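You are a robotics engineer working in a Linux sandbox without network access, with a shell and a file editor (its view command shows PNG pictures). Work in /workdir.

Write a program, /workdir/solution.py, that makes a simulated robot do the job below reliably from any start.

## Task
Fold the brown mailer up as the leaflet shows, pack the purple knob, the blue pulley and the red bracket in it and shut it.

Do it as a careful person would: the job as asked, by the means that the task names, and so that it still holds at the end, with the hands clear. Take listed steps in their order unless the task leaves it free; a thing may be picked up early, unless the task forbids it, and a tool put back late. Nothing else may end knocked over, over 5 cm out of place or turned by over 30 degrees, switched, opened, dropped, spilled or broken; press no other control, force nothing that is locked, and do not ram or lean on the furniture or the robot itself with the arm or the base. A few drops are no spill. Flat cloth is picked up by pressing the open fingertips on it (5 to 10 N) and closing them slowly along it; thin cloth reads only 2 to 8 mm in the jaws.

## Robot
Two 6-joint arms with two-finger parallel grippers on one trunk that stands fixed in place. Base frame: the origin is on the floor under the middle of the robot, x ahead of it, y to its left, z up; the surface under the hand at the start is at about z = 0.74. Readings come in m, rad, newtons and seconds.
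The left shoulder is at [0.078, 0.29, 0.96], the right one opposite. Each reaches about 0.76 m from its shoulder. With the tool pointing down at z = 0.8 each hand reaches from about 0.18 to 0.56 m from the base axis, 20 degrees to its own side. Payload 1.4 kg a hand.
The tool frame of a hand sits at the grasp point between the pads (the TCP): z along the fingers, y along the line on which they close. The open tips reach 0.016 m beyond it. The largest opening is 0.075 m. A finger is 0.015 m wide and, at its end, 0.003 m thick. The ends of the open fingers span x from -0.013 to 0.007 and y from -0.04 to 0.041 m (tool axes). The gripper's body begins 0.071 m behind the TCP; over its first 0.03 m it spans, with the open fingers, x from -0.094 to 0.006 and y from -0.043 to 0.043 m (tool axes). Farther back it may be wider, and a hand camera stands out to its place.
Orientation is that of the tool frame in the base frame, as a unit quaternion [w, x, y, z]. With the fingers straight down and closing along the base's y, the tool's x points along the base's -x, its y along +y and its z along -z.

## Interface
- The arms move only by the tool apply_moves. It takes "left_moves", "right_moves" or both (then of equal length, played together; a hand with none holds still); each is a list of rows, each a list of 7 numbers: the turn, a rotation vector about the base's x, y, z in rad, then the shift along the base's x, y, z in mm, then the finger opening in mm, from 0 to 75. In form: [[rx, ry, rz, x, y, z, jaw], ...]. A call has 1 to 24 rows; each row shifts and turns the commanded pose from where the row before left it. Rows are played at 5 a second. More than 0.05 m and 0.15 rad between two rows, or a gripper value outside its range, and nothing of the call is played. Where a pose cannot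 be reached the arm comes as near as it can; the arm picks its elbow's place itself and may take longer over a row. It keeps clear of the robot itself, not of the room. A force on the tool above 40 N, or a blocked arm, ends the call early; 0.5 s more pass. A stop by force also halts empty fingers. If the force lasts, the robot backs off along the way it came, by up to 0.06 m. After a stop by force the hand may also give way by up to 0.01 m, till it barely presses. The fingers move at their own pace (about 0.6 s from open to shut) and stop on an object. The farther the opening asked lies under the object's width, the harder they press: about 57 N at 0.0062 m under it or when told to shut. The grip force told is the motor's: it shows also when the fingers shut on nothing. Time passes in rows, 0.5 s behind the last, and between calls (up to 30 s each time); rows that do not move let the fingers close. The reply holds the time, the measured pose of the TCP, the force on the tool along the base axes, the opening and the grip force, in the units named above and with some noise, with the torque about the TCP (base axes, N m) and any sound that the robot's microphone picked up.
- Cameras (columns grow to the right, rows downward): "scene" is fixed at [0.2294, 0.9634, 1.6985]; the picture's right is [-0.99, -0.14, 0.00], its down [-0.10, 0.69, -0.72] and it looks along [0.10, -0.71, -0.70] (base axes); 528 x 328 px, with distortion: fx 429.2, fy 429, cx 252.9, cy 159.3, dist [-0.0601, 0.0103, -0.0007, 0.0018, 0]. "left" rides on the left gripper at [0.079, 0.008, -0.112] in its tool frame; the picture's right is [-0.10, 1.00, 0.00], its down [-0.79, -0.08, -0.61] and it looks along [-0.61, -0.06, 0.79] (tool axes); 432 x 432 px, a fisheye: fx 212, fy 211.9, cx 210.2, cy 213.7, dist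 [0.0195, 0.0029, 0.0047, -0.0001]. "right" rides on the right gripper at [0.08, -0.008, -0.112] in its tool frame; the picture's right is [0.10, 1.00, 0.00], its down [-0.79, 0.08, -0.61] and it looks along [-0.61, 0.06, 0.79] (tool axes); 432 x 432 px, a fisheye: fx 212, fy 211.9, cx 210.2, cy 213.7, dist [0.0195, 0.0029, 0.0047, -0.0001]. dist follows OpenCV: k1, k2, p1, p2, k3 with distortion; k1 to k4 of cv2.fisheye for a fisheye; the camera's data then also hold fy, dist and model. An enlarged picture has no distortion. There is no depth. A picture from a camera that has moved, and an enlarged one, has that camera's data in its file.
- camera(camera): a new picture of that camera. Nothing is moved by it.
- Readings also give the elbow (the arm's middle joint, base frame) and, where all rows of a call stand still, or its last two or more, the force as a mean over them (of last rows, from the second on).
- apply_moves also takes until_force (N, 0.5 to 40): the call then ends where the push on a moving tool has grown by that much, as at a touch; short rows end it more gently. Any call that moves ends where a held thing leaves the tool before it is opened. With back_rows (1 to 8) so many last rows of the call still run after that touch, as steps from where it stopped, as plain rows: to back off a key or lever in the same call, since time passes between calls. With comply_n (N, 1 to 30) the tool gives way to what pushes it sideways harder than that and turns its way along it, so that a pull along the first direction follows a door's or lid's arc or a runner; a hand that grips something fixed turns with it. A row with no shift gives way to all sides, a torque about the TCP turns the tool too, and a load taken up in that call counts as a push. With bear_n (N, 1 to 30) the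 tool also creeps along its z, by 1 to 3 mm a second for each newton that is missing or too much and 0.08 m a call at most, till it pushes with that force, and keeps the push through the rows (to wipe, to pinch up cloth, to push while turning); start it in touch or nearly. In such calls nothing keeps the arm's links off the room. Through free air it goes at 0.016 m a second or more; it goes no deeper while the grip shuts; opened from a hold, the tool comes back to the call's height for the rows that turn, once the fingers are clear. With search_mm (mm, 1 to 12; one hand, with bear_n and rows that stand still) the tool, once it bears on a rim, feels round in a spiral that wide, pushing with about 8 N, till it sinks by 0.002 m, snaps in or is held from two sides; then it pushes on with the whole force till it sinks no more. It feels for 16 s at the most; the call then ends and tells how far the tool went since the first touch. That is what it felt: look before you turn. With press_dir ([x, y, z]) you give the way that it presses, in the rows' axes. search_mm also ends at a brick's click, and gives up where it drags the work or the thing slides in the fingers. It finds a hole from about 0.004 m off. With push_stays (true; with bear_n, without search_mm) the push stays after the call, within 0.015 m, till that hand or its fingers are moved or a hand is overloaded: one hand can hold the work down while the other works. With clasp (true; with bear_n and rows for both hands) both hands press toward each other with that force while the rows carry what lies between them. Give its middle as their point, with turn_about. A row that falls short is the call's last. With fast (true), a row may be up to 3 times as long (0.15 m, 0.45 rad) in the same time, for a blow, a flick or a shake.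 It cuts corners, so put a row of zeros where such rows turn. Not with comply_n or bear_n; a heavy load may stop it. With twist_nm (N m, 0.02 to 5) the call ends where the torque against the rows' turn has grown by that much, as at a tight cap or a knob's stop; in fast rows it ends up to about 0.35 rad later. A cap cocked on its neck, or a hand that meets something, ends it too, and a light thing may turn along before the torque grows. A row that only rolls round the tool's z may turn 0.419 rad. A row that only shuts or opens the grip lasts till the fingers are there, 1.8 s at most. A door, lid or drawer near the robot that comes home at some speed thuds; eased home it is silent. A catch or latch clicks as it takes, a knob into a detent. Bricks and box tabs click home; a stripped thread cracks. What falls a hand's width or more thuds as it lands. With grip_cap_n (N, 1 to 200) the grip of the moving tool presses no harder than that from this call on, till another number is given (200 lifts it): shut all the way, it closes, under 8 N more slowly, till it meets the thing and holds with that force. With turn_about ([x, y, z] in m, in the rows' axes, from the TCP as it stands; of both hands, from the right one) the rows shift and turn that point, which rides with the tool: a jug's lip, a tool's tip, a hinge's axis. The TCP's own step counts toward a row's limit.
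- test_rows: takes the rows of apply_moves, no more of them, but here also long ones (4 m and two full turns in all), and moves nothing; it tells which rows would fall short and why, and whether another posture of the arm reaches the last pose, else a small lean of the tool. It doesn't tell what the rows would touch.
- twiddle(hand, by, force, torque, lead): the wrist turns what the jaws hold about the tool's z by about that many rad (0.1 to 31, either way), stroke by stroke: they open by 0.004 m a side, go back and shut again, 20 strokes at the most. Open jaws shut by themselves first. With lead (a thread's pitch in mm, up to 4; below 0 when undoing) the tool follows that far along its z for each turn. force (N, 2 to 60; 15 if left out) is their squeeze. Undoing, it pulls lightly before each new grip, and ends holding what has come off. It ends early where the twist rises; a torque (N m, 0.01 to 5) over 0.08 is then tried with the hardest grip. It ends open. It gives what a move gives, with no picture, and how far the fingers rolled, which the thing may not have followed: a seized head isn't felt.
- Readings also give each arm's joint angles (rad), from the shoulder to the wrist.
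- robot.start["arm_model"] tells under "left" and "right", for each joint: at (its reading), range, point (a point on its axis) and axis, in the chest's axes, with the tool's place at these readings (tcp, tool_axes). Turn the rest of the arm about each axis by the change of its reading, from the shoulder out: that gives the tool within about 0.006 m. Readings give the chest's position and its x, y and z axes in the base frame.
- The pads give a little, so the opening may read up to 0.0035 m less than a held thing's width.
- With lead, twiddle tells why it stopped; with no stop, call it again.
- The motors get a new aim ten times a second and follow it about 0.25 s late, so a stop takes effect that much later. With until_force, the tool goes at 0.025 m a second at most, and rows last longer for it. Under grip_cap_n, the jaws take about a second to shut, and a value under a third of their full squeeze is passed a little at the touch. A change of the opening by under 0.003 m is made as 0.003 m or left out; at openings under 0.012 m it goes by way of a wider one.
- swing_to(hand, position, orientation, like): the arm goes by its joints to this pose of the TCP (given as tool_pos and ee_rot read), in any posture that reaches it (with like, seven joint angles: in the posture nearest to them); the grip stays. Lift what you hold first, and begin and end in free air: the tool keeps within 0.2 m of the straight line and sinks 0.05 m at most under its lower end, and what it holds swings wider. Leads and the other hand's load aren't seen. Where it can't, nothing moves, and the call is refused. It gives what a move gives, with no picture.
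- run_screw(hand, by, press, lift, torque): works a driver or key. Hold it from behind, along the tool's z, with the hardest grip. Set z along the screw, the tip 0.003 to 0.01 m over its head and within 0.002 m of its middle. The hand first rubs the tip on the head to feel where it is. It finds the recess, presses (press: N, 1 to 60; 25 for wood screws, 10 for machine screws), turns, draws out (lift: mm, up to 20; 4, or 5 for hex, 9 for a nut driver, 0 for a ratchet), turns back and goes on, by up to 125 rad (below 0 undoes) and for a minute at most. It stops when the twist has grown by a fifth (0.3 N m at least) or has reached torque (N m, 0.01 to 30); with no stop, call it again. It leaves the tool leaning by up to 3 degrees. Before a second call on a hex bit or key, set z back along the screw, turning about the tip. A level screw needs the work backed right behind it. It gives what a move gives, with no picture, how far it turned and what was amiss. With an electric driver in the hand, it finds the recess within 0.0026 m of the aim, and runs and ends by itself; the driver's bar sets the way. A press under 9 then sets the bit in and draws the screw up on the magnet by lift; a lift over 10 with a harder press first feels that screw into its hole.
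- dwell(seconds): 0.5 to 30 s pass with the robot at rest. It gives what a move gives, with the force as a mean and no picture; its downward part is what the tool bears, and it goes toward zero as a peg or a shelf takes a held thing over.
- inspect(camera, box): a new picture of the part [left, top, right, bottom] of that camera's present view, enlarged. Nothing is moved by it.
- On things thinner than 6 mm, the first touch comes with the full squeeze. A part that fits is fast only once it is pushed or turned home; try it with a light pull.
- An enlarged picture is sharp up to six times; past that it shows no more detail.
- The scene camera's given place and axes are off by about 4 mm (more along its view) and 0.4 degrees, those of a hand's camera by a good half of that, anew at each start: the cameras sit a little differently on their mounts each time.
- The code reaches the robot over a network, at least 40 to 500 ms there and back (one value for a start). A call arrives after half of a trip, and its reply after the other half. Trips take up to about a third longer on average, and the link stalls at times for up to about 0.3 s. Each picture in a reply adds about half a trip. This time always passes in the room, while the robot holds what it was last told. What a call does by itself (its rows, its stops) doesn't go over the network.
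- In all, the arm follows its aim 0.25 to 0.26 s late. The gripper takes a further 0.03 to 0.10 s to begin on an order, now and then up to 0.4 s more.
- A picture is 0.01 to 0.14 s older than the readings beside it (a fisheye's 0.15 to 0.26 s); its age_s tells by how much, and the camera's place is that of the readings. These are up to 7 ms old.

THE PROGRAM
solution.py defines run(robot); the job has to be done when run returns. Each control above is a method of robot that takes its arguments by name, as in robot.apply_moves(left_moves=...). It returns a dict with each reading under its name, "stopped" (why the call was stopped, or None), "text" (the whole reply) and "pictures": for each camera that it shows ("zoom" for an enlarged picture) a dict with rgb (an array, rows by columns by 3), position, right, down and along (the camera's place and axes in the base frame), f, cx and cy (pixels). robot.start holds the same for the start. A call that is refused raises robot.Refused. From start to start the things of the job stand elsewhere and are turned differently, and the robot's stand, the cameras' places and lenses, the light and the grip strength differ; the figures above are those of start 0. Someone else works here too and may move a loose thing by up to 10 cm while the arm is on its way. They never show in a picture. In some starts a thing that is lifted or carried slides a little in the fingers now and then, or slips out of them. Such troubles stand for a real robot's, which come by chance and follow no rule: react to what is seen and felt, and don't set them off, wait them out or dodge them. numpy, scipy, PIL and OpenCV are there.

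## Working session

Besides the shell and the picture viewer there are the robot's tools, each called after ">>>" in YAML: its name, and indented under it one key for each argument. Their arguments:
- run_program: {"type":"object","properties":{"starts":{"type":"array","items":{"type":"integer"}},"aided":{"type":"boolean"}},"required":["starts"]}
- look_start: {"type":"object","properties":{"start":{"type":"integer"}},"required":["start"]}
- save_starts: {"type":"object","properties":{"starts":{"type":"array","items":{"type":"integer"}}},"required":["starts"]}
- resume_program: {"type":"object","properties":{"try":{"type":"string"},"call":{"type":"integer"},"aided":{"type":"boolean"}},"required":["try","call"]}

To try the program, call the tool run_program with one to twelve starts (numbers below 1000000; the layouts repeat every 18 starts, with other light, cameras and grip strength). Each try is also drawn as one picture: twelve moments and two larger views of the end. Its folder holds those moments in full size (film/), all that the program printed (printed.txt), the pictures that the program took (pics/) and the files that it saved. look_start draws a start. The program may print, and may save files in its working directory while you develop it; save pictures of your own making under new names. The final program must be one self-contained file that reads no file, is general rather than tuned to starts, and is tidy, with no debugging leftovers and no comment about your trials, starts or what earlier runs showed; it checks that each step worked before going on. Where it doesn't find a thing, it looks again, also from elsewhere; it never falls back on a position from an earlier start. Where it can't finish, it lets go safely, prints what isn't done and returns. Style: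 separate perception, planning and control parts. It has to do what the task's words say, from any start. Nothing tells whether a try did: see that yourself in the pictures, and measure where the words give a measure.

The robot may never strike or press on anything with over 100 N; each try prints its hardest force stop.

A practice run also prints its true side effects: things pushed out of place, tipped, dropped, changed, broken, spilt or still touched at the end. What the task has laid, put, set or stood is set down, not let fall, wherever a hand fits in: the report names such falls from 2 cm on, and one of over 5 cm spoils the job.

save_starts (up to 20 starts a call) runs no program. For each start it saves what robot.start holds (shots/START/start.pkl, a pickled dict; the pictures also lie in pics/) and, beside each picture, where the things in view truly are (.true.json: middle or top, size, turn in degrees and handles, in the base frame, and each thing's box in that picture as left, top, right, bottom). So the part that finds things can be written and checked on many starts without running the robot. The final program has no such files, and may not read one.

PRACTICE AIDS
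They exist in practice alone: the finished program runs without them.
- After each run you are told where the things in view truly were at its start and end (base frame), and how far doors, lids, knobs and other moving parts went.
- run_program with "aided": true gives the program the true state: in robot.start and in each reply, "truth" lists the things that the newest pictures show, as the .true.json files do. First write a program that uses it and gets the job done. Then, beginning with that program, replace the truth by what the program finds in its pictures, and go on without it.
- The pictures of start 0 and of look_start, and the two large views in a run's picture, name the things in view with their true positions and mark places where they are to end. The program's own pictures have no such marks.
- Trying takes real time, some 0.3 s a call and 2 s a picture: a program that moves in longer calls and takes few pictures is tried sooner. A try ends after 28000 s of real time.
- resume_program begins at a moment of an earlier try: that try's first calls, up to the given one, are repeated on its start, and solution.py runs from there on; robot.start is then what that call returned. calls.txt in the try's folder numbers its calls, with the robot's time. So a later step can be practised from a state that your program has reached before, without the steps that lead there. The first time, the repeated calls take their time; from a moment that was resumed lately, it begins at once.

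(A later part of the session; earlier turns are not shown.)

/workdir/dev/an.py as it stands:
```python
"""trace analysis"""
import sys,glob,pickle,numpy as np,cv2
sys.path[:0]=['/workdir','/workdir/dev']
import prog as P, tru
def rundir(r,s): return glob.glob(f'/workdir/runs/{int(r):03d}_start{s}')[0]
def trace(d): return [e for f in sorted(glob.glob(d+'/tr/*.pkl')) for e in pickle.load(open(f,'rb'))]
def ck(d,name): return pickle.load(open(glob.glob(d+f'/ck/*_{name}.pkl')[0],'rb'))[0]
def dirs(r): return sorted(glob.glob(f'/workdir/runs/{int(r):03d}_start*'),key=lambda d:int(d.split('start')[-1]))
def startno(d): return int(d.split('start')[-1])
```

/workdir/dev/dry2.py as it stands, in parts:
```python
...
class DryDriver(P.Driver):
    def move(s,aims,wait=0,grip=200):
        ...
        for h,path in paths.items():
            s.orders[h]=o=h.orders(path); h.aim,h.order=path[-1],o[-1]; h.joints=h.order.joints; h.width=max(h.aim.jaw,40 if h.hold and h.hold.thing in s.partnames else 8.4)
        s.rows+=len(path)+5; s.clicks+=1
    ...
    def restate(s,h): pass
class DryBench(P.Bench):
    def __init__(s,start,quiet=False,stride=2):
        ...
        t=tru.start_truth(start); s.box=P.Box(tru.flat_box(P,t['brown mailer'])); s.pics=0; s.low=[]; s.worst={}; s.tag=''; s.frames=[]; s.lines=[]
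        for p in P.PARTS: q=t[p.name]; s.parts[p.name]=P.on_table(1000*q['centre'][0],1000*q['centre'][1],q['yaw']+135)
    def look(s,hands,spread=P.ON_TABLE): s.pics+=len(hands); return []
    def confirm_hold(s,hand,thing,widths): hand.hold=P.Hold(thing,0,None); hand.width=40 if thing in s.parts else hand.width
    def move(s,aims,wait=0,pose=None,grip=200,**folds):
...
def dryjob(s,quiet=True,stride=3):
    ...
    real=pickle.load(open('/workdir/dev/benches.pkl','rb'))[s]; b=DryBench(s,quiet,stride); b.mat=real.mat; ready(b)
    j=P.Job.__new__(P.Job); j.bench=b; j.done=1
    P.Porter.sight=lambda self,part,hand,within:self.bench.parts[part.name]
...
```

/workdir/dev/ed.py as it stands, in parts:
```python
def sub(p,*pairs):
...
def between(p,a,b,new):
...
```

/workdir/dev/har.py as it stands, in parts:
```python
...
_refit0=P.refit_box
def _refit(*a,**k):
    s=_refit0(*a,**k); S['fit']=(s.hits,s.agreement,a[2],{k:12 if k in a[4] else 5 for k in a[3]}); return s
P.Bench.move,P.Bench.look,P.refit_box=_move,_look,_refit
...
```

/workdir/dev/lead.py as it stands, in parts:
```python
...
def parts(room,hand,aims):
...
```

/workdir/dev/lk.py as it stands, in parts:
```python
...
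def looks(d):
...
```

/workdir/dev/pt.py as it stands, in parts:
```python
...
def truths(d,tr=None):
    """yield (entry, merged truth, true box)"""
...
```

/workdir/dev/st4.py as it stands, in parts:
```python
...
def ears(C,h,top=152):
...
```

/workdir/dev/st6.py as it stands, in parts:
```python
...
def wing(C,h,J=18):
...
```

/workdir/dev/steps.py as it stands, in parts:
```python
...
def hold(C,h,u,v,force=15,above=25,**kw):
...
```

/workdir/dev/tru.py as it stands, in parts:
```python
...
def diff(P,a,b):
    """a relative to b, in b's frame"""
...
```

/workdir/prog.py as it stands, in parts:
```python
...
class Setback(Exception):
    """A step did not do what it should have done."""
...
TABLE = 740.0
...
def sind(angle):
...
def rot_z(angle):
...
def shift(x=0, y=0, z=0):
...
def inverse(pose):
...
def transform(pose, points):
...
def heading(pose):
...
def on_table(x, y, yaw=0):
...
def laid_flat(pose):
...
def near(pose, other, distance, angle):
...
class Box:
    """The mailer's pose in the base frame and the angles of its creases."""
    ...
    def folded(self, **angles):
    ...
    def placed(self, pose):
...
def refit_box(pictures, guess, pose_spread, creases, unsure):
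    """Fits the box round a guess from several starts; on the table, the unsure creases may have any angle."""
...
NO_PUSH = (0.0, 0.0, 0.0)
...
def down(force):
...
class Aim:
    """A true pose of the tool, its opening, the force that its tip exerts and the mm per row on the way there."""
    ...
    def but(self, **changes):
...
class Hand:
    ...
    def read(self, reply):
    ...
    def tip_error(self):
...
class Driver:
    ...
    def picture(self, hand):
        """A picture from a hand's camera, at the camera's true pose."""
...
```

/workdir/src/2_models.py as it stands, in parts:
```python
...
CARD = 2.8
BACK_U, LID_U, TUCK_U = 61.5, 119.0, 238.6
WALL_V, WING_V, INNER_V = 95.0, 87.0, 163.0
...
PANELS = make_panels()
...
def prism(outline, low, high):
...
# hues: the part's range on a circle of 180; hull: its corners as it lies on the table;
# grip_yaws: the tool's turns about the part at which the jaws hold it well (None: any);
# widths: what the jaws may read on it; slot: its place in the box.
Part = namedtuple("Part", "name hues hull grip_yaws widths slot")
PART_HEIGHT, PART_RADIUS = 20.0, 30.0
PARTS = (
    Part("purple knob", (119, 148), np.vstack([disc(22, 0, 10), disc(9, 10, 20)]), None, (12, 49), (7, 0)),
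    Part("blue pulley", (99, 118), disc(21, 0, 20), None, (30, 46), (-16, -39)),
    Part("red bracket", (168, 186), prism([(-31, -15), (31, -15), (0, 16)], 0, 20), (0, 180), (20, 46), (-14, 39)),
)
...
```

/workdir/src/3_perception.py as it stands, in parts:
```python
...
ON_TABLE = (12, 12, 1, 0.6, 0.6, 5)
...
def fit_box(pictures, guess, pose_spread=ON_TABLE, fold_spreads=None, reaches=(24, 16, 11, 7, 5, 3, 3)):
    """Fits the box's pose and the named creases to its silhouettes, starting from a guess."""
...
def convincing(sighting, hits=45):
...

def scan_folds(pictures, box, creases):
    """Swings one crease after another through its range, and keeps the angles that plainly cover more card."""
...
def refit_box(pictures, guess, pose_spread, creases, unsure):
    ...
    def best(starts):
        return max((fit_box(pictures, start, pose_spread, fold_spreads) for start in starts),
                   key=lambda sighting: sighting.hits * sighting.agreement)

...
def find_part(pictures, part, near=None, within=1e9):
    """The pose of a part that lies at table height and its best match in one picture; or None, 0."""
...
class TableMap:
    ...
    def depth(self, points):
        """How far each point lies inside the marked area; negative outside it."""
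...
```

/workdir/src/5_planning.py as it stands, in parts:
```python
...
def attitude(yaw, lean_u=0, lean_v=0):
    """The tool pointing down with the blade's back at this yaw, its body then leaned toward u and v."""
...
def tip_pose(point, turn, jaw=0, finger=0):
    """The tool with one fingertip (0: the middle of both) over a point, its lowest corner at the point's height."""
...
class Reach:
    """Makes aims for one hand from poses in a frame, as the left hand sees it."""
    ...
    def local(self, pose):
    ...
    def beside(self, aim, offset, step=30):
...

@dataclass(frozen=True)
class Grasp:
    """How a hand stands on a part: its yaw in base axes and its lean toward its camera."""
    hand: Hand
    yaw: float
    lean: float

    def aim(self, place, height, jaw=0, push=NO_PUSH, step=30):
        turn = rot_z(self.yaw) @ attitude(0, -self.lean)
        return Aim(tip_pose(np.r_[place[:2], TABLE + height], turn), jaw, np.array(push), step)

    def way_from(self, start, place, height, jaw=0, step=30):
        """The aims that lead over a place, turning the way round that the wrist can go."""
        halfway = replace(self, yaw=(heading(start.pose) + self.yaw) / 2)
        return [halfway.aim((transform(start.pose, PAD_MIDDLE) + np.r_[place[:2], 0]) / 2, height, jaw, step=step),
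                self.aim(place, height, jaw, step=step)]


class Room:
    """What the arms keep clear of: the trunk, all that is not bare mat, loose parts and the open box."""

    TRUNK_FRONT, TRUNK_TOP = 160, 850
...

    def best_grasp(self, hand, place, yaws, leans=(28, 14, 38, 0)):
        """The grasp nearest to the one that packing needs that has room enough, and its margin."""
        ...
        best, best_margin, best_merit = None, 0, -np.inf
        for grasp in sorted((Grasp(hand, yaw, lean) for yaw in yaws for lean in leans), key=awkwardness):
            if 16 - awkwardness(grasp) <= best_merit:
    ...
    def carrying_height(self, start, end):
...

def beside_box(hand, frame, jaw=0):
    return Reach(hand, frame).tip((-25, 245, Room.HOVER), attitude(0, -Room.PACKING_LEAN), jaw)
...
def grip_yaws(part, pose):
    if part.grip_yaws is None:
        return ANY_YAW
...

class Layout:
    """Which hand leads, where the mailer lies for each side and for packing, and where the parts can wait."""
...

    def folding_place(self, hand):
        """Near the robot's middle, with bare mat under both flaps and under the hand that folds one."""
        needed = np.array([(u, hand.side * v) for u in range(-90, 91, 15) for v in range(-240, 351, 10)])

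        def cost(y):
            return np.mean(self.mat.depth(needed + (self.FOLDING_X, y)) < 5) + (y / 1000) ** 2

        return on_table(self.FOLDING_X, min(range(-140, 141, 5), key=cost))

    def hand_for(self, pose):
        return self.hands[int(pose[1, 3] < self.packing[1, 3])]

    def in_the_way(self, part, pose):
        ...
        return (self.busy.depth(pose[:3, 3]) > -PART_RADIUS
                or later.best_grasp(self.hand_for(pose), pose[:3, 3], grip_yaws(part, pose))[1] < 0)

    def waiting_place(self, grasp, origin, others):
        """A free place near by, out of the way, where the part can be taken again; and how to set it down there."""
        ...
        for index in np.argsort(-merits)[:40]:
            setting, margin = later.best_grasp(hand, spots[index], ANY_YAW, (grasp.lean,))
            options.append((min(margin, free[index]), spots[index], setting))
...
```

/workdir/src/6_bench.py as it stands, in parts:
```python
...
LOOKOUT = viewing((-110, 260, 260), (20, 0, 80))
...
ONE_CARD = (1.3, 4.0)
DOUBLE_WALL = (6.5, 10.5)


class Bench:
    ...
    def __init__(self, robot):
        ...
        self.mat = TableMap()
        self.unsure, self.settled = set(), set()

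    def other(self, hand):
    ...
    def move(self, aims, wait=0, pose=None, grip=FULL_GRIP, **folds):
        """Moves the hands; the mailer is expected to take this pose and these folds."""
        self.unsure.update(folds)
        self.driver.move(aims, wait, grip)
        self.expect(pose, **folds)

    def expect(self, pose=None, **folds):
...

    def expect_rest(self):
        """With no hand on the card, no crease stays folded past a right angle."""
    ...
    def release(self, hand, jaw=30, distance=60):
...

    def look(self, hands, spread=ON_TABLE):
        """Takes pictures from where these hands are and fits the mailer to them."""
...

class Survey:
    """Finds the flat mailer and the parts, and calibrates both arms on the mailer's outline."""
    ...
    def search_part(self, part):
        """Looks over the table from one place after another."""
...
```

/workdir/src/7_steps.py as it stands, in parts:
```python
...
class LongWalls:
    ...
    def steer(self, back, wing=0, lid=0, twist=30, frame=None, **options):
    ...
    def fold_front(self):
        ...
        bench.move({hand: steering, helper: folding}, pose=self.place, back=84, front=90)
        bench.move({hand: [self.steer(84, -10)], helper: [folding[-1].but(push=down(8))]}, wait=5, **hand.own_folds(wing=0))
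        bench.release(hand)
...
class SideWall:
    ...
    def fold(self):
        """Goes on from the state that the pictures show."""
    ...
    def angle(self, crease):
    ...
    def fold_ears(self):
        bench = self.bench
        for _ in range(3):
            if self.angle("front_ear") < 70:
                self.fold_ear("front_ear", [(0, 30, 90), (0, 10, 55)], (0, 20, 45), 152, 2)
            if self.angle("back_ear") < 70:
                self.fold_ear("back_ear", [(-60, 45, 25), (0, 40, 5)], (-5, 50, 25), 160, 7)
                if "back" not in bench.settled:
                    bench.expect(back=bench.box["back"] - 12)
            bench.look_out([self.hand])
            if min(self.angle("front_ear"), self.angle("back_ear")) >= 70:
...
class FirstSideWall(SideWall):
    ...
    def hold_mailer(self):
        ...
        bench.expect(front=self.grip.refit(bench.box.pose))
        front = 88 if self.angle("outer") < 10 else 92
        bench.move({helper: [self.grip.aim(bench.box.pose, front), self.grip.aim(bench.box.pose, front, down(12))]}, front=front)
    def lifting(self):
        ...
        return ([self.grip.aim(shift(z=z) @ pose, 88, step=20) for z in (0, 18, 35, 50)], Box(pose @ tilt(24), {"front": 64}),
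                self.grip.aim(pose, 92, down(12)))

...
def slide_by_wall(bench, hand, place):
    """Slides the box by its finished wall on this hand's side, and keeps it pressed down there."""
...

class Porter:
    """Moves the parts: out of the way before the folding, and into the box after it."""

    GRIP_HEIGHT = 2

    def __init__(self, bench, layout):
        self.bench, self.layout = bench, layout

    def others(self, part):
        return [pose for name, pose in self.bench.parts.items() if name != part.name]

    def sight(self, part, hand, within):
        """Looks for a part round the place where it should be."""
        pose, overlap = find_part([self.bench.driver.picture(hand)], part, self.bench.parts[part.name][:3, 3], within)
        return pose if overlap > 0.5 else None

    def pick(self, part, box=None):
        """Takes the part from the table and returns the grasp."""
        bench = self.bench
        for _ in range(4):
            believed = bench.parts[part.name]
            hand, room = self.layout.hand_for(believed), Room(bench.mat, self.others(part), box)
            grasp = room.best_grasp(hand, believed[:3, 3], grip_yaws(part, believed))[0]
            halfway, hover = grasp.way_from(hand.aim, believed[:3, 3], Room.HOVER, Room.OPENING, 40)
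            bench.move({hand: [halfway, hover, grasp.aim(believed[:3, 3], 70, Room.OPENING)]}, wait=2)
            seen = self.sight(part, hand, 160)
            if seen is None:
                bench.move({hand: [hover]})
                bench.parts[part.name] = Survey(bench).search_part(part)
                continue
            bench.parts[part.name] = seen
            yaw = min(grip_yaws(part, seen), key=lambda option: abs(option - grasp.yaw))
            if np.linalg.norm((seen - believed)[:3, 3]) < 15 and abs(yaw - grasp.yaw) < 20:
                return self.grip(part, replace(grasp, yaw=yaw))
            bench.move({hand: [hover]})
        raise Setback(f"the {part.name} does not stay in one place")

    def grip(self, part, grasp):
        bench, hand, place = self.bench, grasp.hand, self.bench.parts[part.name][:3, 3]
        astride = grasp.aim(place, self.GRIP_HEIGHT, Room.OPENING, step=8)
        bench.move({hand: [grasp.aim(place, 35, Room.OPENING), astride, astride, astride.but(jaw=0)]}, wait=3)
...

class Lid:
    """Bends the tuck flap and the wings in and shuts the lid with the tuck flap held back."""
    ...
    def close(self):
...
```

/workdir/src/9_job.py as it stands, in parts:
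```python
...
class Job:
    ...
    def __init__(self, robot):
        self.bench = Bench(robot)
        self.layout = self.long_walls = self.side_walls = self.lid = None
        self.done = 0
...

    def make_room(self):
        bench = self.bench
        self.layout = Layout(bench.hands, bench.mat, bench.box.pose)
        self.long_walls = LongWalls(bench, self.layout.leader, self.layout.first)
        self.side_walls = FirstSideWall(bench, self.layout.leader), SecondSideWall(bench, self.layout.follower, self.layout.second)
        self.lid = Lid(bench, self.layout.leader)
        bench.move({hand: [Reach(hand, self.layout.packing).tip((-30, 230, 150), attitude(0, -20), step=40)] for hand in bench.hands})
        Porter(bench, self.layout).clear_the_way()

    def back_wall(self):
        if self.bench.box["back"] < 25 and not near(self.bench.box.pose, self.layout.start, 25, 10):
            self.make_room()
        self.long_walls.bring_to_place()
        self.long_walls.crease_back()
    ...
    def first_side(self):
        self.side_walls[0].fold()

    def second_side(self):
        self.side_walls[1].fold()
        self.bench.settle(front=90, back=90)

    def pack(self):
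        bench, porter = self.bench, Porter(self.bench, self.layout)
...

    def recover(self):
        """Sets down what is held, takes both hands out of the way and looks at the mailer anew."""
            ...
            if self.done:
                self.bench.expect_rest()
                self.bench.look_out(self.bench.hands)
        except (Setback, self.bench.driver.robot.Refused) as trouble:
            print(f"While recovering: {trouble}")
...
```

```bash
cd /workdir; cat > dev/fx.py <<'E'
import sys,os,time; sys.path.insert(0,'/workdir/dev')
import an,tru,pt,lk,numpy as np; P=an.P
from multiprocessing import Pool
def one(s):
    out=f'{s}: '
    for e,pics,tb in lk.looks(an.rundir(67,s)):
        if not e['fit'] or tb is None or e['call']>300: continue
        tag=e['tag'].split(':')[0]; old=P.Box(*e['box']); d=tru.diff(P,tb,old)
        held=any(h['hold']=='front wall' for h in e['hands'].values())
        if tag in('fold_front','fork_front','recover'): continue
        out+=f" {tag[:6]}({d[0]:.0f},{d[1]:.0f}"
        if held:
            g=P.Box(*e['guess']); sp,fs=e['fit'][2:]; g=g.placed(P.laid_flat(g.pose)).folded(front=89)
            cr=[k for k in P.PANELS if k in fs and k!='front']; S=P.refit_box(pics,g,sp,cr,[k for k in cr if fs[k]>5]); n=tru.diff(P,tb,S.box)
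            out+=f" F{old['front']:.0f} {e['fit'][0]}/{e['fit'][1]:.2f}|{n[0]:.0f},{n[1]:.0f} {S.hits}/{S.agreement:.2f}"
        out+=')'
    return out
for o in Pool(2).map(one,[21,25,26,35,33,24]): print(o)
E
python3 dev/fx.py; python3 dev/lk.py 67:23:181 67:21:166 67:33:201
```

```text
21:  pry_wi(3,-3) bring_(2,-1) crease(3,0) hold_m(5,-3 F80 153/0.96|5,-3 142/0.95) fold_e(5,-3 F80 154/0.95|5,-3 150/0.96) lift_f(5,-2 F80 149/0.94|5,-2 145/0.95) square(4,-1 F79 158/0.97|4,-1 152/0.97) slide_(3,2 F80 160/0.98|2,2 155/0.97) slide_(3,-1) fold_e(3,-1) lift_f(3,-1) slide_(3,-3) pack(2,1) pack(4,1)
25:  pry_wi(-3,6) bring_(-2,7) bring_(-2,6) crease(-2,5) hold_m(1,9 F81 156/0.99|1,8 149/0.98) fold_e(-1,8 F87 176/0.98|-1,8 172/0.98) lift_f(-1,8 F79 172/0.95|-1,8 165/0.96) square(-0,8 F79 172/0.96|-0,8 169/0.97) slide_(-2,7 F78 176/0.89|-2,7 175/0.91) slide_(1,7) fold_e(-0,7) lift_f(1,6) slide_(-1,11)
26:  pry_wi(3,-4) bring_(2,-1) bring_(2,-0) crease(3,1) hold_m(6,-6 F81 151/0.93|7,-6 143/0.91) fold_e(7,-3 F85 164/0.99|7,-3 163/0.98) lift_f(7,-4 F81 168/0.98|7,-4 161/0.98) square(7,-4 F81 174/0.96|7,-4 169/0.97) slide_(6,0 F81 200/0.94|5,-3 190/0.94) slide_(4,-1) fold_e(4,-1) lift_f(4,0)
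35:  pry_wi(11,4) bring_(8,1) crease(8,-0) hold_m(13,4 F83 159/0.96|13,4 153/0.96) fold_e(13,3 F80 154/0.92|13,3 148/0.93) lift_f(13,3 F89 144/0.92|13,3 147/0.94) square(13,4 F89 159/0.95|13,4 159/0.95) slide_(11,2 F89 174/0.87|11,2 175/0.89) slide_(12,1) fold_e(12,3) lift_f(12,1) slide_(10,5) pack(10,2) pack(11,4)
33:  pry_wi(9,1) bring_(8,5) bring_(7,6) crease(8,7) hold_m(9,5 F83 177/0.93|9,5 172/0.92) fold_e(9,4 F80 192/0.93|9,4 185/0.93) lift_f(9,3 F111 163/0.94|9,3 166/0.93) square(9,6 F111 167/0.93|9,6 172/0.93) slide_(7,9 F111 210/0.93|7,9 210/0.95) slide_(8,7) fold_e(9,6) lift_f(8,8) slide_(9,6)
24:  pry_wi(-3,12) bring_(-4,10) crease(-2,16) hold_m(-1,10 F82 178/0.88|-1,10 175/0.88) fold_e(-3,11 F80 177/0.91|-2,11 171/0.92) lift_f(-3,11 F79 172/0.97|-3,11 168/0.98) square(-2,11 F80 172/0.98|-2,12 167/0.98) slide_(-4,11 F80 195/0.91|-4,11 188/0.92) slide_(-2,12) fold_e(-3,13) lift_f(-2,13) slide_(-3,11)
```

```bash
cd /workdir; python3 - <<'E'
import sys; sys.path.insert(0,'dev')
import an,tru,numpy as np
tr=an.trace(an.rundir(67,33)); last={}
for e in tr:
    for t in e.get('truth') or []:
        n=t['name']
        if n.startswith('brown mailer') or 'spacer' in n or n in('red bracket','blue pulley','purple knob'): continue
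        v=np.r_[1000*np.array(t['centre']),t.get('yaw',0)]
        if n not in last: print('first',e['call'],n,tru.fmt(v),t.get('size'))
        elif np.abs(v-last[n][0]).max()>3: print(last[n][1],'-',e['call'],e.get('tag'),n,tru.fmt(last[n][0]),'->',tru.fmt(v))
        last[n]=(v,e['call'])
E
ls runs/067_start33; cat dev/mapv.py | head -30
```

```text
first 4 crank 506,-3,766,135 [0.06, 0.02, 0.046]
first 18 spool pinion 546,57,774,-45 [0.027, 0.027, 0.061]
first 36 red hex driver 71,615,818,-45 [0.025, 0.025, 0.142]
first 36 tool stand 16,624,763,-45 [0.13, 0.1, 0.046]
first 36 bearing plate 523,-141,744,-45 [0.188, 0.044, 0.009]
first 36 mailer leaflet 479,540,873,-28 [0.42, 0.193, 0.265]
first 43 crank gear 595,7,783,-45 [0.052, 0.052, 0.079]
first 50 gear holder 575,-20,747,-45 [0.192, 0.105, 0.015]
first 69 gearbox base 746,-201,778,-45 [0.22, 0.09, 0.075]
94 - 111 bring_to_place:1579 crank 506,-3,766,135 -> 509,-2,766,128
112 - 114 bring_to_place:1579 crank 509,-2,766,128 -> 514,4,765,109
157 - 171 fold_ear:1717 crank 515,4,765,108 -> 517,5,765,101
first 354 double gear 653,-51,774,-45 [0.052, 0.052, 0.061]
calls.txt
ck
film
film.png
pics
printed.txt
rec
solution.py
tr
import sys,pickle,glob,cv2; sys.path.insert(0,'/workdir/dev')
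import an,numpy as np,lead,tru; P=an.P
ims=[]
for s in map(int,sys.argv[1:]):
    b=lead.bench(s); L=P.Layout(b.hands,b.mat,b.box.pose); K=0.8
    px=lambda p:np.int32(np.c_[(700-np.asarray(p).reshape(-1,np.shape(p)[-1])[:,1])*K,(800-np.asarray(p).reshape(-1,np.shape(p)[-1])[:,0])*K])
    im=np.full((int(720*K),int(1300*K),3),90,np.uint8)
    for c,m,bz in zip(P.TableMap.CELLS.reshape(-1,2),b.mat.marked.ravel(),L.busy.marked.ravel()):
        p=px(c)[0]
        if m: cv2.rectangle(im,tuple(map(int,p-4)),tuple(map(int,p+4)),(150,220,150) if not bz else (130,190,200),-1)
    for pose,col in((L.start,(30,60,110)),(L.first,(0,0,255)),(L.second,(255,0,0)),(L.packing,(0,0,0))):
        bx=P.Box(pose,{} if pose is L.start else dict(front=90,back=90))
        for q in P.OUTLINE.polygons(bx): cv2.polylines(im,[px(q)],True,col,1)
    for n,p in b.parts.items(): cv2.circle(im,tuple(map(int,px(p[:3,3])[0])),int(24*K),{'p':(200,0,150),'b':(255,100,0),'r':(0,0,220)}[n[0]],-1)
    cv2.line(im,tuple(map(int,px([160,440])[0])),tuple(map(int,px([160,-440])[0])),(0,0,0),2)
    cv2.putText(im,f'{s} {L.leader.name} {L.first[1,3]:.0f} {L.second[1,3]:.0f} {L.packing[1,3]:.0f}',(5,20),0,0.6,(255,255,255),1); ims.append(im)
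tru.sheet(ims,min(2,len(ims)))
```

```bash
cd /workdir; python3 dev/mapv.py 15 && python3 - <<'E'
import cv2,numpy as np,glob
a=cv2.imread('/workdir/view/a.png'); f=sorted(glob.glob('/workdir/runs/067_start33/film/*'));print(f[:4])
b=cv2.imread(f[0]); b=cv2.resize(b,None,fx=a.shape[1]/b.shape[1],fy=a.shape[1]/b.shape[1]); cv2.imwrite('/workdir/view/a.png',np.vstack([a,b]))
E
python3 dev/pt.py 67 33 88 116 B | cut -c1-170
```

```text
['/workdir/runs/067_start33/film/00_0s.png', '/workdir/runs/067_start33/film/01_19s.png', '/workdir/runs/067_start33/film/02_58s.png', '/workdir/runs/067_start33/film/03_83s.png']
88 122s pry_wing:1533 T(252,252,18) d[7,2,0,0,0,0] B-0 |L e0,0,1 r0 w0.0 |R e1,3,4 r11 w45.5
90 122s LOOK pry_wing:1535 T(252,252,18) d[9,1,0,0,0,0] B-0 fit 208 0.88
92 126s pry_wing:1544 T(252,252,18) d[9,1,0,0,0,0] B-0 |L e-4,2,-3 r1 w0.0 |R e0,1,1 r15 w45.3
94 130s pry_wing:1549 T(252,252,18) d[9,1,0,0,0,0] B-0 wR4/17 |L e-4,3,-3 r1 w0.0 |R e2,-3,7 r16 w45.5
98 137s pry_wing:1552 T(253,252,18) d[9,1,0,0,0,1] B-0 wR35 |R e-1,-3,2 r1 w2.2
102 144s bring_to_place:1567 T(253,253,18) d[10,2,0,0,0,1] B1 |L e-6,2,0 r1 w0.0 |R e0,-3,3 r0 w2.0
104 147s bring_to_place:1572 T(253,250,19) d[9,-1,0,0,0,2] B61/64 L7 wR25/10 |R e8,-6,-6 r3 w2.2
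107 158s bring_to_place:1574 T(256,251,21) d[12,-1,0,0,0,4] B53/50 L1/5 |R e6,-3,-2 r2 w2.2
109 160s bring_to_place:1575 T(248,247,21) d[3,-2,2,-1,0,3] B49 L4 |L e1,0,2 r0 w0.0 |R e2,-3,-3 r1 w2.2
111 165s bring_to_place:1579 T(382,142,5) d[-13,2,4,0,-2,5] B46/50 beR3/0 |L e0,0,-2 r1 w0.0 |R e-5,1,-1 r2 w2.2
112 165s LOOK bring_to_place:1581 T(382,142,5) d[8,5,1,0,-1,1] B46 fit 143 0.99
114 167s bring_to_place:1579 T(399,142,1) d[4,2,2,0,-1,1] B45/48 |L e0,0,-2 r1 w0.0 |R e-6,-1,-6 r2 w2.2
115 167s LOOK bring_to_place:1581 T(399,142,1) d[7,6,1,0,-1,1] B45/48 fit 137 0.98
```

View /workdir/view/a.png

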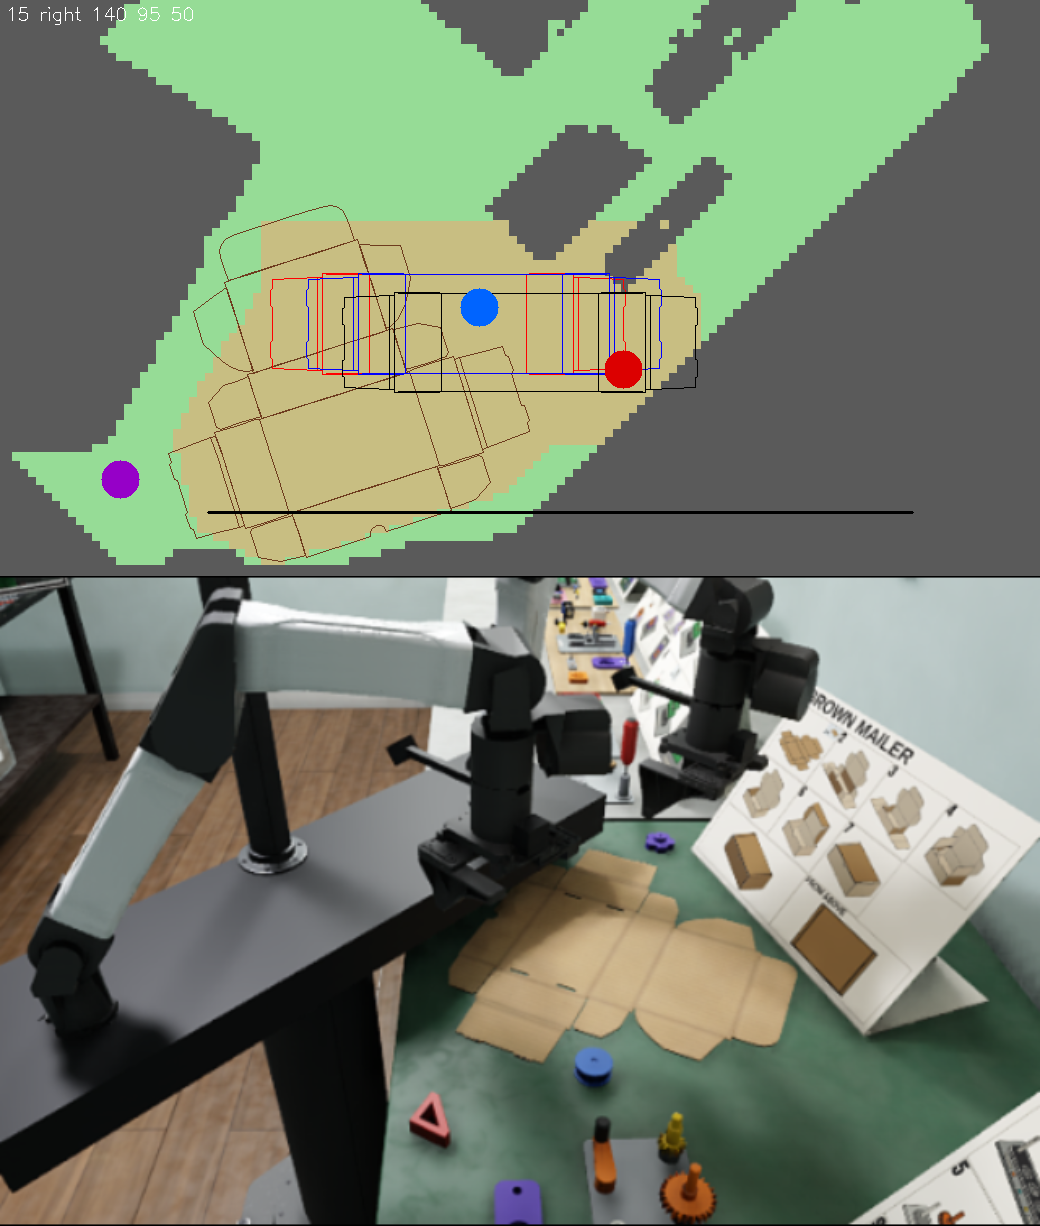

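```bash
cd /workdir; cat dev/ed.py; cat > /tmp/e1.py <<'E'
import sys; sys.path.insert(0,'/workdir/dev')
from ed import *
# --- parts
sub('2_models.py','''# grip_yaws: the tool's turns about the part at which the jaws hold it well (None: any);
# widths: what the jaws may read on it; slot: its place in the box.
Part = namedtuple("Part", "name hues hull grip_yaws widths slot")
PART_HEIGHT, PART_RADIUS = 20.0, 30.0
''','''# grips: the tool's turns about the part at which the pads meet parallel faces, each with the distance
# ahead of the part's middle (None: any turn, at the middle); slot: its place in the box.
Part = namedtuple("Part", "name hues hull grips slot")
PART_HEIGHT, PART_RADIUS = 20.0, 30.0
''','''None, (12, 49), (7, 0)),''','''None, (4, -3)),''','''None, (30, 46), (-16, -39)),''','''None, (-19, -44)),''',
'''prism([(-31, -15), (31, -15), (0, 16)], 0, 20), (0, 180), (20, 46), (-14, 39)),''',
'''prism([(-22, -22), (22, -22), (22, -14), (-14, 22), (-22, 22)], 0, 20),
         ((0, -18), (90, -18), (180, 18), (270, 18)), (-20, 44)),''')
sub('3_perception.py','part.grip_yaws is None','part.grips is None')
between('5_planning.py','@dataclass(frozen=True)\nclass Grasp:','    def way_from','''@dataclass(frozen=True)
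class Grasp:
    """How a hand stands on a part: its yaw in base axes, how far ahead of the part's middle, and its leans.

    'lean' is toward the hand's camera, 'cant' to its left.
    """
    hand: Hand
    yaw: float
    ahead: float
    lean: float
    cant: float = 0.0

    def overreach(self):
        """How far the fingertips lie ahead of the part's middle, when the leaning pads are on their spot."""
        return self.ahead + 7 * sind(self.lean)

    def aim(self, place, height, jaw=0, push=NO_PUSH, step=30):
        tip = np.r_[place[:2], TABLE + height] + self.overreach() * rot_z(self.yaw)[:, 0]
        return Aim(tip_pose(tip, rot_z(self.yaw) @ attitude(0, -self.lean, self.cant)), jaw, np.array(push), step)

''')
sub('5_planning.py','def best_grasp(self, hand, place, yaws, leans','def best_grasp(self, hand, place, grips, leans',
'sorted((Grasp(hand, yaw, lean) for yaw in yaws for lean in leans), key','sorted((Grasp(hand, *grip, lean) for grip in grips for lean in leans), key',
'pose[:3, 3], grip_yaws(part, pose))[1] < 0)','pose[:3, 3], grips_of(part, pose))[1] < 0)',
'later.best_grasp(hand, spots[index], ANY_YAW, (grasp.lean,))','later.best_grasp(hand, spots[index], [(yaw, grasp.ahead) for yaw in ANY_YAW], (grasp.lean,))')
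between('5_planning.py','def beside_box','class Layout','''def within_reach(frame):
    """The frame from which the hands wait and look: the mailer's, but clear of the trunk."""
    return on_table(max(frame[0, 3], 370), frame[1, 3], np.clip(heading(frame), -5, 5))


def beside_box(hand, frame, jaw=0):
    return Reach(hand, within_reach(frame)).tip((-25, 245, Room.HOVER), attitude(0, -Room.PACKING_LEAN), jaw)


def packing_grasp(grasp, frame, slot):
    """The grasp that fits between the walls and the lid over a slot, and the place that the part gets by it."""
    placing = replace(grasp, yaw=heading(frame), lean=Room.PACKING_LEAN, cant=-0.12 * slot[1])
    tip_u = np.clip(slot[0] + placing.overreach(), -16, 7)
    return placing, transform(frame, (tip_u - placing.overreach(), slot[1], 0))


ANY_YAW = range(-100, 101, 20)


def grips_of(part, pose):
    """The tool's yaws in base axes at which a part can be held, each with its distance ahead."""
    if part.grips is None:
        return [(yaw, 0) for yaw in ANY_YAW]
    return [((heading(pose) + yaw + 180) % 360 - 180, ahead) for yaw, ahead in part.grips]


''')
between('5_planning.py','    def folding_place','    def hand_for','''    def folding_place(self, hand):
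        """Near the robot's middle, with bare mat under both flaps and under the hand that folds a flap and its ears."""
        needed = np.array([(u, hand.side * v, 0) for u in range(-90, 121, 15) for v in range(-240, 351, 10)
                           if u <= 90 or 60 <= v <= 220])

        def cost(place):
            return np.mean(self.mat.depth(transform(place, needed)) < 5) + (place[1, 3] / 1500) ** 2 + (heading(place) / 150) ** 2

        return min((on_table(self.FOLDING_X, y, hand.side * yaw) for y in range(-180, 181, 5) for yaw in (0, 6, 12)), key=cost)

''')
# --- bench
sub('6_bench.py','''DOUBLE_WALL = (6.5, 10.5)
''','''DOUBLE_WALL = (6.5, 10.5)
A_PART = (12, 49)
''','''        self.unsure, self.settled = set(), set()
''','''        self.unsure, self.settled, self.farthest = set(), set(), {}
''','''        self.unsure.update(folds)

    def settle''','''        self.unsure.update(folds)
        self.farthest.update({crease: max(angle, self.farthest.get(crease, 0)) for crease, angle in folds.items()})

    def settle''')
between('6_bench.py','    def expect_rest','    def confirm_hold','')
between('6_bench.py','    def look(self, hands','class Survey','''    def come_forward(self, hand):
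        """A hand that is behind the raised lid goes round its wing."""
        reach = Reach(hand, laid_flat(self.box.pose))
        u, v, z = reach.local(hand.aim.pose)[:3, 3]
        if u > 30 and self.box["back"] > 25:
            aside = reach.beside(hand.aim, (0, max(0, 270 - v), max(0, 150 - z)))
            self.move({hand: [aside, reach.beside(beside_box(hand, self.box.pose, aside.jaw), (0, 25, 45))]})

    def take_stock(self):
        """With no hand on it, the card may have sprung back by over a third, and slid."""
        loose = [crease for crease in self.farthest if crease not in self.settled]
        self.expect(**{crease: min(self.box[crease], 90) for crease in loose})
        sprung = self.box.folded(**{crease: min(self.box[crease], max(0.62 * (self.farthest[crease] - 11), 0)) for crease in loose})
        for hand in self.hands:
            self.come_forward(hand)
        self.look_out(self.hands, others=[sprung, sprung.placed(sprung.pose @ shift(x=22))])

    def look(self, hands, spread=ON_TABLE, others=()):
        """Takes pictures from where these hands are and fits the mailer to them, from the belief and from other guesses."""
        pictures = [self.driver.picture(hand) for hand in hands]
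        guesses = [box.placed(laid_flat(box.pose)) if spread == ON_TABLE else box for box in (self.box, *others)]
        held = {hand.hold.thing.removesuffix(" wall") for hand in self.hands if hand.hold} & {"front"}
        creases = [crease for crease in PANELS if crease in self.box.folds and crease not in self.settled | held]
        sighting = max((refit_box(pictures, guess, spread, creases, [crease for crease in creases if crease in self.unsure])
                        for guess in guesses), key=merit_of)
        if not convincing(sighting):
            raise Setback("the mailer is not to be made out")
        self.box, self.unsure = sighting.box, set()
        if spread == ON_TABLE:
            self.box = self.box.placed(laid_flat(self.box.pose))

    def look_out(self, hands, view=LOOKOUT, others=()):
        """Looks at the mailer from above its sides."""
        self.move({hand: [Reach(hand, within_reach(self.box.pose)).pose(view, hand.aim.jaw, step=40)] for hand in hands}, wait=1)
        for hand in hands:
            if hand.astray or np.linalg.norm(hand.tip_error()) > 8:
                self.driver.restate(hand)
        self.look(hands, others=others)


''')
sub('3_perception.py','''        return max((fit_box(pictures, start, pose_spread, fold_spreads) for start in starts),
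                   key=lambda sighting: sighting.hits * sighting.agreement)''','''        return max((fit_box(pictures, start, pose_spread, fold_spreads) for start in starts), key=merit_of)''',
'''def scan_folds''','''def merit_of(sighting):
    return sighting.hits * sighting.agreement


def scan_folds''')
# --- steps
sub('7_steps.py','bench.move({hand: [self.steer(84, -10)], helper','bench.move({hand: [self.steer(84, -22)], helper',
'front = 88 if self.angle("outer") < 10 else 92','front = 88 if self.angle("outer") < 10 else 90',
'self.grip.aim(pose, 92, down(12)))','self.grip.aim(pose, 90, down(12)))')
between('7_steps.py','class Porter','class Lid','''class Porter:
    """Moves the parts: out of the way before the folding, and into the box after it."""

    GRIP_HEIGHT = 2

    def __init__(self, bench, layout):
        self.bench, self.layout = bench, layout
        self.packed, self.carried = [], None

    def others(self, part):
        return [pose for name, pose in self.bench.parts.items() if name != part.name]

    def sight(self, part, hand, within):
        """Looks for a part round the place where it should be."""
        pose, overlap = find_part([self.bench.driver.picture(hand)], part, self.bench.parts[part.name][:3, 3], within)
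        return pose if overlap > 0.5 else None

    def find_dropped(self):
        if self.carried:
            self.bench.parts[self.carried.name] = Survey(self.bench).search_part(self.carried)
            self.carried = None

    def pick(self, part, box=None):
        """Takes the part from the table and returns the grasp."""
        bench = self.bench
        for _ in range(6):
            believed = bench.parts[part.name]
            hand, room = self.layout.hand_for(believed), Room(bench.mat, self.others(part), box)
            bench.come_forward(bench.other(hand))
            grasp = room.best_grasp(hand, believed[:3, 3], grips_of(part, believed))[0]
            halfway, hover = grasp.way_from(hand.aim, believed[:3, 3], Room.HOVER, Room.OPENING, 40)
            bench.move({hand: [halfway, hover, grasp.aim(believed[:3, 3], 70, Room.OPENING)]}, wait=2)
            seen = self.sight(part, hand, 160)
            if seen is not None:
                bench.parts[part.name] = seen
                yaw, ahead = min(grips_of(part, seen), key=lambda grip: abs(grip[0] - grasp.yaw))
                if np.linalg.norm((seen - believed)[:3, 3]) < 15 and abs(yaw - grasp.yaw) < 20:
                    grasp = replace(grasp, yaw=yaw, ahead=ahead)
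                    if self.grip(part, grasp):
                        return grasp
            bench.move({hand: [hover]})
            if seen is None:
                bench.parts[part.name] = Survey(bench).search_part(part)
        raise Setback(f"the {part.name} cannot be taken")

    def grip(self, part, grasp):
        """Tells whether the jaws hold the part; they shut lightly first, so that a miss does not fling it."""
        bench, hand, place = self.bench, grasp.hand, self.bench.parts[part.name][:3, 3]
        astride = grasp.aim(place, self.GRIP_HEIGHT, Room.OPENING, step=8)
        bench.move({hand: [grasp.aim(place, 35, Room.OPENING), astride]}, wait=1)
        bench.move({hand: [astride.but(jaw=0)]}, wait=6, grip=10)
        if not A_PART[0] < hand.width < A_PART[1]:
            bench.move({hand: [astride, astride, grasp.aim(place, 35, Room.OPENING)]})
            return False
        bench.move({hand: [hand.aim]}, wait=2)
        self.carried = part
        bench.confirm_hold(hand, part.name, A_PART)
        return True

    def set_down(self, part, grasp, place, yaw, floor=0):
        """Lowers the held part until it stands, opens the jaws a little, leaves and looks where it is."""
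        bench, hand = self.bench, grasp.hand
        height = floor + self.GRIP_HEIGHT
        bench.move({hand: [grasp.aim(place, height + 22, step=14), grasp.aim(place, height, step=6),
                           grasp.aim(place, height, push=down(4))]}, wait=1)
        opened = grasp.aim(place, height, hand.width + 9)
        hand.hold = None
        bench.move({hand: [opened.but(jaw=0), opened, opened, grasp.aim(place, 40, opened.jaw, step=12),
                           grasp.aim(place, Room.HOVER, opened.jaw)]}, wait=2)
        bench.parts[part.name] = on_table(*place[:2], yaw)
        seen = self.sight(part, hand, 80)
        if seen is not None:
            bench.parts[part.name], self.carried = seen, None

    def clear_the_way(self):
        self.find_dropped()
        for part in PARTS * 2:
            if self.layout.in_the_way(part, self.bench.parts[part.name]):
                self.put_aside(part)
                self.find_dropped()

    def put_aside(self, part):
        bench = self.bench
        grasp = self.pick(part)
        origin = bench.parts[part.name]
        spot, setting = self.layout.waiting_place(grasp, origin[:3, 3], self.others(part))
        height = Room(bench.mat).carrying_height(origin[:3, 3], spot)
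        lifted = grasp.aim(origin[:3, 3], height, step=14)
        bench.move({grasp.hand: [lifted] + setting.way_from(lifted, spot, height, step=20)})
        self.set_down(part, setting, spot, heading(origin) + setting.yaw - grasp.yaw)

    def is_inside(self, part):
        u, v, _ = transform(inverse(self.bench.box.pose), self.bench.parts[part.name][:3, 3])
        return abs(u) < BACK_U and abs(v) < WING_V

    def pack_all(self):
        self.find_dropped()
        for part in PARTS[len(self.packed):]:
            if not self.is_inside(part):
                self.put_in(part)
                self.find_dropped()
            if not self.is_inside(part):
                raise Setback(f"the {part.name} did not land in the box")
            self.packed.append(part)

    def put_in(self, part):
        bench = self.bench
        bench.move({hand: [beside_box(hand, bench.box.pose, Room.OPENING)] for hand in bench.hands})
        grasp = self.pick(part, bench.box.pose)
        hand, helper, origin = grasp.hand, bench.other(grasp.hand), bench.parts[part.name]
        bench.move({hand: [grasp.aim(origin[:3, 3], Room.HOVER, step=14), beside_box(hand, bench.box.pose)]})
        bench.look_out([helper])
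        placing, place = packing_grasp(grasp, bench.box.pose, part.slot)
        bench.move({helper: [beside_box(helper, bench.box.pose, Room.OPENING)]})
        bench.move({hand: [placing.aim(place - 6 * bench.box.pose[:3, 0], 80, step=20)]})
        self.set_down(part, placing, place, heading(origin) + placing.yaw - grasp.yaw, CARD)
        bench.move({hand: [beside_box(hand, bench.box.pose, hand.aim.jaw)]})


''')
sub('6_bench.py','''        bench = self.bench
        for x, y, yaw in ((330, 230, 0)''','''        bench = self.bench
        for hand in bench.hands:
            bench.come_forward(hand)
        for x, y, yaw in ((330, 230, 0)''')
sub('9_job.py','self.layout = self.long_walls = self.side_walls = self.lid = None','self.layout = self.porter = self.long_walls = self.side_walls = self.lid = None',
'''    def make_room(self):
        bench = self.bench
        self.layout = Layout(bench.hands, bench.mat, bench.box.pose)
''','''    def plan(self):
        bench = self.bench
        self.layout = Layout(bench.hands, bench.mat, bench.box.pose)
        self.porter = Porter(bench, self.layout)
''','''        self.lid = Lid(bench, self.layout.leader)
''','''        self.lid = Lid(bench, self.layout.leader)

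    def make_room(self):
        bench = self.bench
        if self.porter:
            self.porter.find_dropped()
        self.plan()
''','        Porter(bench, self.layout).clear_the_way()','        self.porter.clear_the_way()',
'''        self.side_walls[0].fold()
''','''        self.side_walls[0].fold()
        self.bench.settle(front=90, back=89)
''','''        self.side_walls[1].fold()
        self.bench.settle(front=90, back=90)
''','''        self.side_walls[1].fold()
''','''                self.bench.expect_rest()
                self.bench.look_out(self.bench.hands)
''','''                self.bench.take_stock()
''')
between('9_job.py','    def pack(self)','    def recover','''    def set_straight(self):
        """Slides the box to where it is packed and shut, unless it stands there."""
        bench, hand = self.bench, self.layout.leader
        if hand.hold or not near(bench.box.pose, self.layout.packing, 25, 7):
            slide_by_wall(bench, hand, self.layout.packing)
            bench.release(hand)

    def pack(self):
        self.set_straight()
        self.bench.look_out(self.bench.hands)
        self.porter.pack_all()

    def shut(self):
        if self.bench.box["lid"] < 45:
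            self.set_straight()
        self.lid.close()

''')
sub('7_steps.py','''                if "back" not in bench.settled:
                    bench.expect(back=bench.box["back"] - 12)
''','''                if "back" not in bench.settled:
                    bench.expect(back=bench.box["back"] - 12)
''')
E
python3 /tmp/e1.py && python3 dev/build.py; sed -i "s/q\['yaw'\]+135/q['yaw']/" dev/dry2.py; grep -n "= bench.look\|= self.bench.look\|grip_yaws\|widths" src/*.py; python3 --version; cat dev/lead.py | head -20
```

```text
def sub(p,*pairs):
    p='/workdir/src/'+p; s=open(p).read()
    for a,b in zip(pairs[::2],pairs[1::2]):
        assert s.count(a)==1,(p,a,s.count(a)); s=s.replace(a,b)
    open(p,'w').write(s)
def between(p,a,b,new):
    p='/workdir/src/'+p; s=open(p).read(); assert s.count(a)==1,(p,a,s.count(a)); i=s.index(a); j=s.index(b,i) if b else len(s)
    open(p,'w').write(s[:i]+new+s[j:])
src/6_bench.py:45:    def confirm_hold(self, hand, thing, widths):
src/6_bench.py:46:        if not widths[0] < hand.width < widths[1]:
Python 3.13.15
"""margins of both hands as leader, per layout, from recorded surveys"""
import sys,pickle,glob; sys.path.insert(0,'/workdir/dev')
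import an,numpy as np; P=an.P
np.set_printoptions(precision=0,suppress=True,linewidth=200)
def parts(room,hand,aims):
    joints=np.radians([20,20,90,40,90,0]); low,high=hand.kinematics.limits.T; o=[]
    for aim in aims:
        joints,miss,lean=hand.arm.solve(aim.pose,joints); sp=np.degrees(np.minimum(joints-low,high-joints)-P.Arm.LIMIT_MARGIN); ax=hand.kinematics.chain(joints)[1]
        m={f'j{sp.argmin()}':3*(sp.min()-lean)-20*miss,'hand':room.clearance(P.transform(aim.pose,P.hand_points(aim.jaw))).min(),'arm':room.clearance(np.linspace(ax[2],ax[3],6)).min()-35}
        k=min(m,key=m.get); o.append(f'{k}:{m[k]:.0f}/e{np.degrees(joints[2]):.0f}')
    return ' '.join(o)
def bench(s):
    f=sorted(glob.glob(f'/workdir/runs/*_start{s}/ck/*survey*'))[-1]; return pickle.load(open(f,'rb'))[0].bench
if __name__=='__main__':
  for s in map(int,sys.argv[1:] or range(18)):
    b=bench(s); room=P.Room(b.mat); st=b.box.pose; L=P.Layout(b.hands,b.mat,st)
    print(s,st[:2,3],round(P.heading(st)),L.leader.name)
    for h in b.hands:
        o=b.other(h); print('   ',h.name[0],f'{L.lead_margin(h,o,st):.0f}',parts(room,h,L.wing_aims(h,st)),'|',parts(room,o,P.pressing_lid(o,st)[:1]+P.pressing_floor(o,st)[:2]))
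```

```bash
cd /workdir; cat > /tmp/e2.py <<'E'
import sys; sys.path.insert(0,'/workdir/dev')
from ed import *
sub('6_bench.py','''{hand.hold.thing.removesuffix(" wall") for hand in self.hands if hand.hold} & {"front"}''','''{"front" for hand in self.hands if hand.hold and hand.hold.thing == "front wall"}''')
sub('9_job.py','''        if self.bench.box["lid"] < 45:
''','''        if all(self.bench.box[flap] < 25 for flap in ("lid", "tuck", "wing", "wing_r")):
''')
E
python3 /tmp/e2.py && python3 dev/build.py
sed -i 's/def look(s,hands,spread=P.ON_TABLE)/def look(s,hands,spread=P.ON_TABLE,others=())/; s/j.bench=b; j.done=1/j.bench=b; j.done=1; j.porter=None/' dev/dry2.py
python3 - <<'E'
s=open('/workdir/dev/dry2.py').read()
s=s.replace("h.width=max(h.aim.jaw,40 if h.hold and h.hold.thing in s.partnames else 8.4)","h.width=max(h.aim.jaw,40 if grip==10 or (h.hold and h.hold.thing in s.partnames) else 8.4)")
open('/workdir/dev/dry2.py','w').write(s)
s=open('/workdir/dev/har.py').read()
s=s.replace("s=_refit0(*a,**k); S['fit']=(s.hits,s.agreement,a[2],{k:12 if k in a[4] else 5 for k in a[3]}); return s",
"s=_refit0(*a,**k); f=(s.hits,s.agreement,a[2],{k:12 if k in a[4] else 5 for k in a[3]}); S['fit']=max(f,S.get('fit',f),key=lambda t:t[0]*t[1]); return s")
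open('/workdir/dev/har.py','w').write(s)
E
time T=-1 python3 dev/dryall.py 2>&1 | cut -c1-150
```

```text
7 folding the front wall: the left arm cannot reach its aim
17 folding the front wall: the left arm cannot reach its aim
pry_wing:1578 lean 15r:-4 
pry_wing:1589 lean 15r:-10 
pry_wing:1594 lean 15r:-13 
pry_wing:1597 gear 15r:-14 
pry_wing:1597 lean 15r:-10 
crease_back:1655 plat 15r:-13 
fold_front:1673 lean 15l:-4 
fold_front:1689 lean 10r:-4 
fork_front:1705 lean 15l:-5 
lift_flap:1800 card.gear 15:-4 
lift_flap:1801 card.gear 15:-4 
lift_flap:1802 card.gear 15:-1 
pick:2006 plat 15l:-8 
grip:2024 plat 15l:-25 16r:-25 
grip:2025 gear 2r:-9 13r:-4 
grip:2025 plat 15l:-25 16r:-25 
grip:2029 gear 2r:-9 
grip:2029 plat 15l:-25 16r:-25 
set_down:2038 gear 2r:-5 13r:-3 
set_down:2042 gear 2r:-9 13r:-1 
put_aside:2063 plat 3r:-3 12r:-25 15l:-25 16r:-25 
put_in:2085 gear 2r:-2 13r:-3 
t 151.8
real	1m51.870s
user	3m18.782s
sys	0m0.288s
```

```bash
cd /workdir; python3 - <<'E'
import sys; sys.path.insert(0,'dev')
import an,pt
for s in (35,22,25,26,24,30,21,33):
    o=[]; x=None
    for e,m,tb in pt.truths(an.rundir(67,s)):
        if e['kind']!='move' or tb is None: continue
        t=e['tag'].split(':')[0]
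        if t=='hold_mailer': break
        if t in('pry_wing','bring_to_place','crease_back','fold_front'):
            w=max((tb['wing'],tb['wing_r']),key=abs); o.append(f"{t[0]}{w:.0f}")
    print(s,*o)
E
```

```text
35 p0 p0 p34 p35 b35 b16 b22 b22 b21 c21 c5 c5 c0 c-0 c-2 c-2 c-2 c-3 c-0 c6 c6 f-0 f4 f-9 f8
22 p0 p0 p38 p35 b35 b12 b20 b20 b17 c16 c3 c3 c0 c0 c-2 c-1 c-2 c-4 c1 c6 c6 f-0 f2 f-11 f5
25 p0 p0 p36 p35 b35 b12 b21 b18 b16 b15 c15 c4 c3 c0 c-0 c-2 c-1 c-2 c-4 c1 c6 c6 f-0 f3 f-10 f5
26 p0 p0 p30 p35 b35 b13 b21 b20 b17 b15 c15 c4 c2 c0 c0 c-1 c-1 c-2 c-5 c0 c6 c6 f-0 f3 f-11 f2
24 p0 p0 p11 p35 b35 b15 b22 b21 b20 c20 c5 c4 c0 c0 c-2 c-2 c-3 c-6 c1 c6 c6 f-2 f2 f-11 f-2
30 p0 p0 p0 p0 p0 p0 p2 p34 b34 b21 b22 b21 b20 c20 c6 c6 c1 c0 c0 c-0 c-1 c-3 c2 c8 c7 f0 f3 f-11 f-2
21 p0 p0 p16 p35 b35 b15 b21 b21 b18 c19 c6 c5 c0 c0 c-1 c-1 c-2 c-4 c2 c5 c5 f0 f2 f-11 f-2
33 p0 p0 p4 p35 b35 b25 b25 b23 b24 b24 c24 c6 c5 c0 c-0 c-2 c-2 c-1 c-2 c0 c5 c5 f2 f2 f-11 f-2
```

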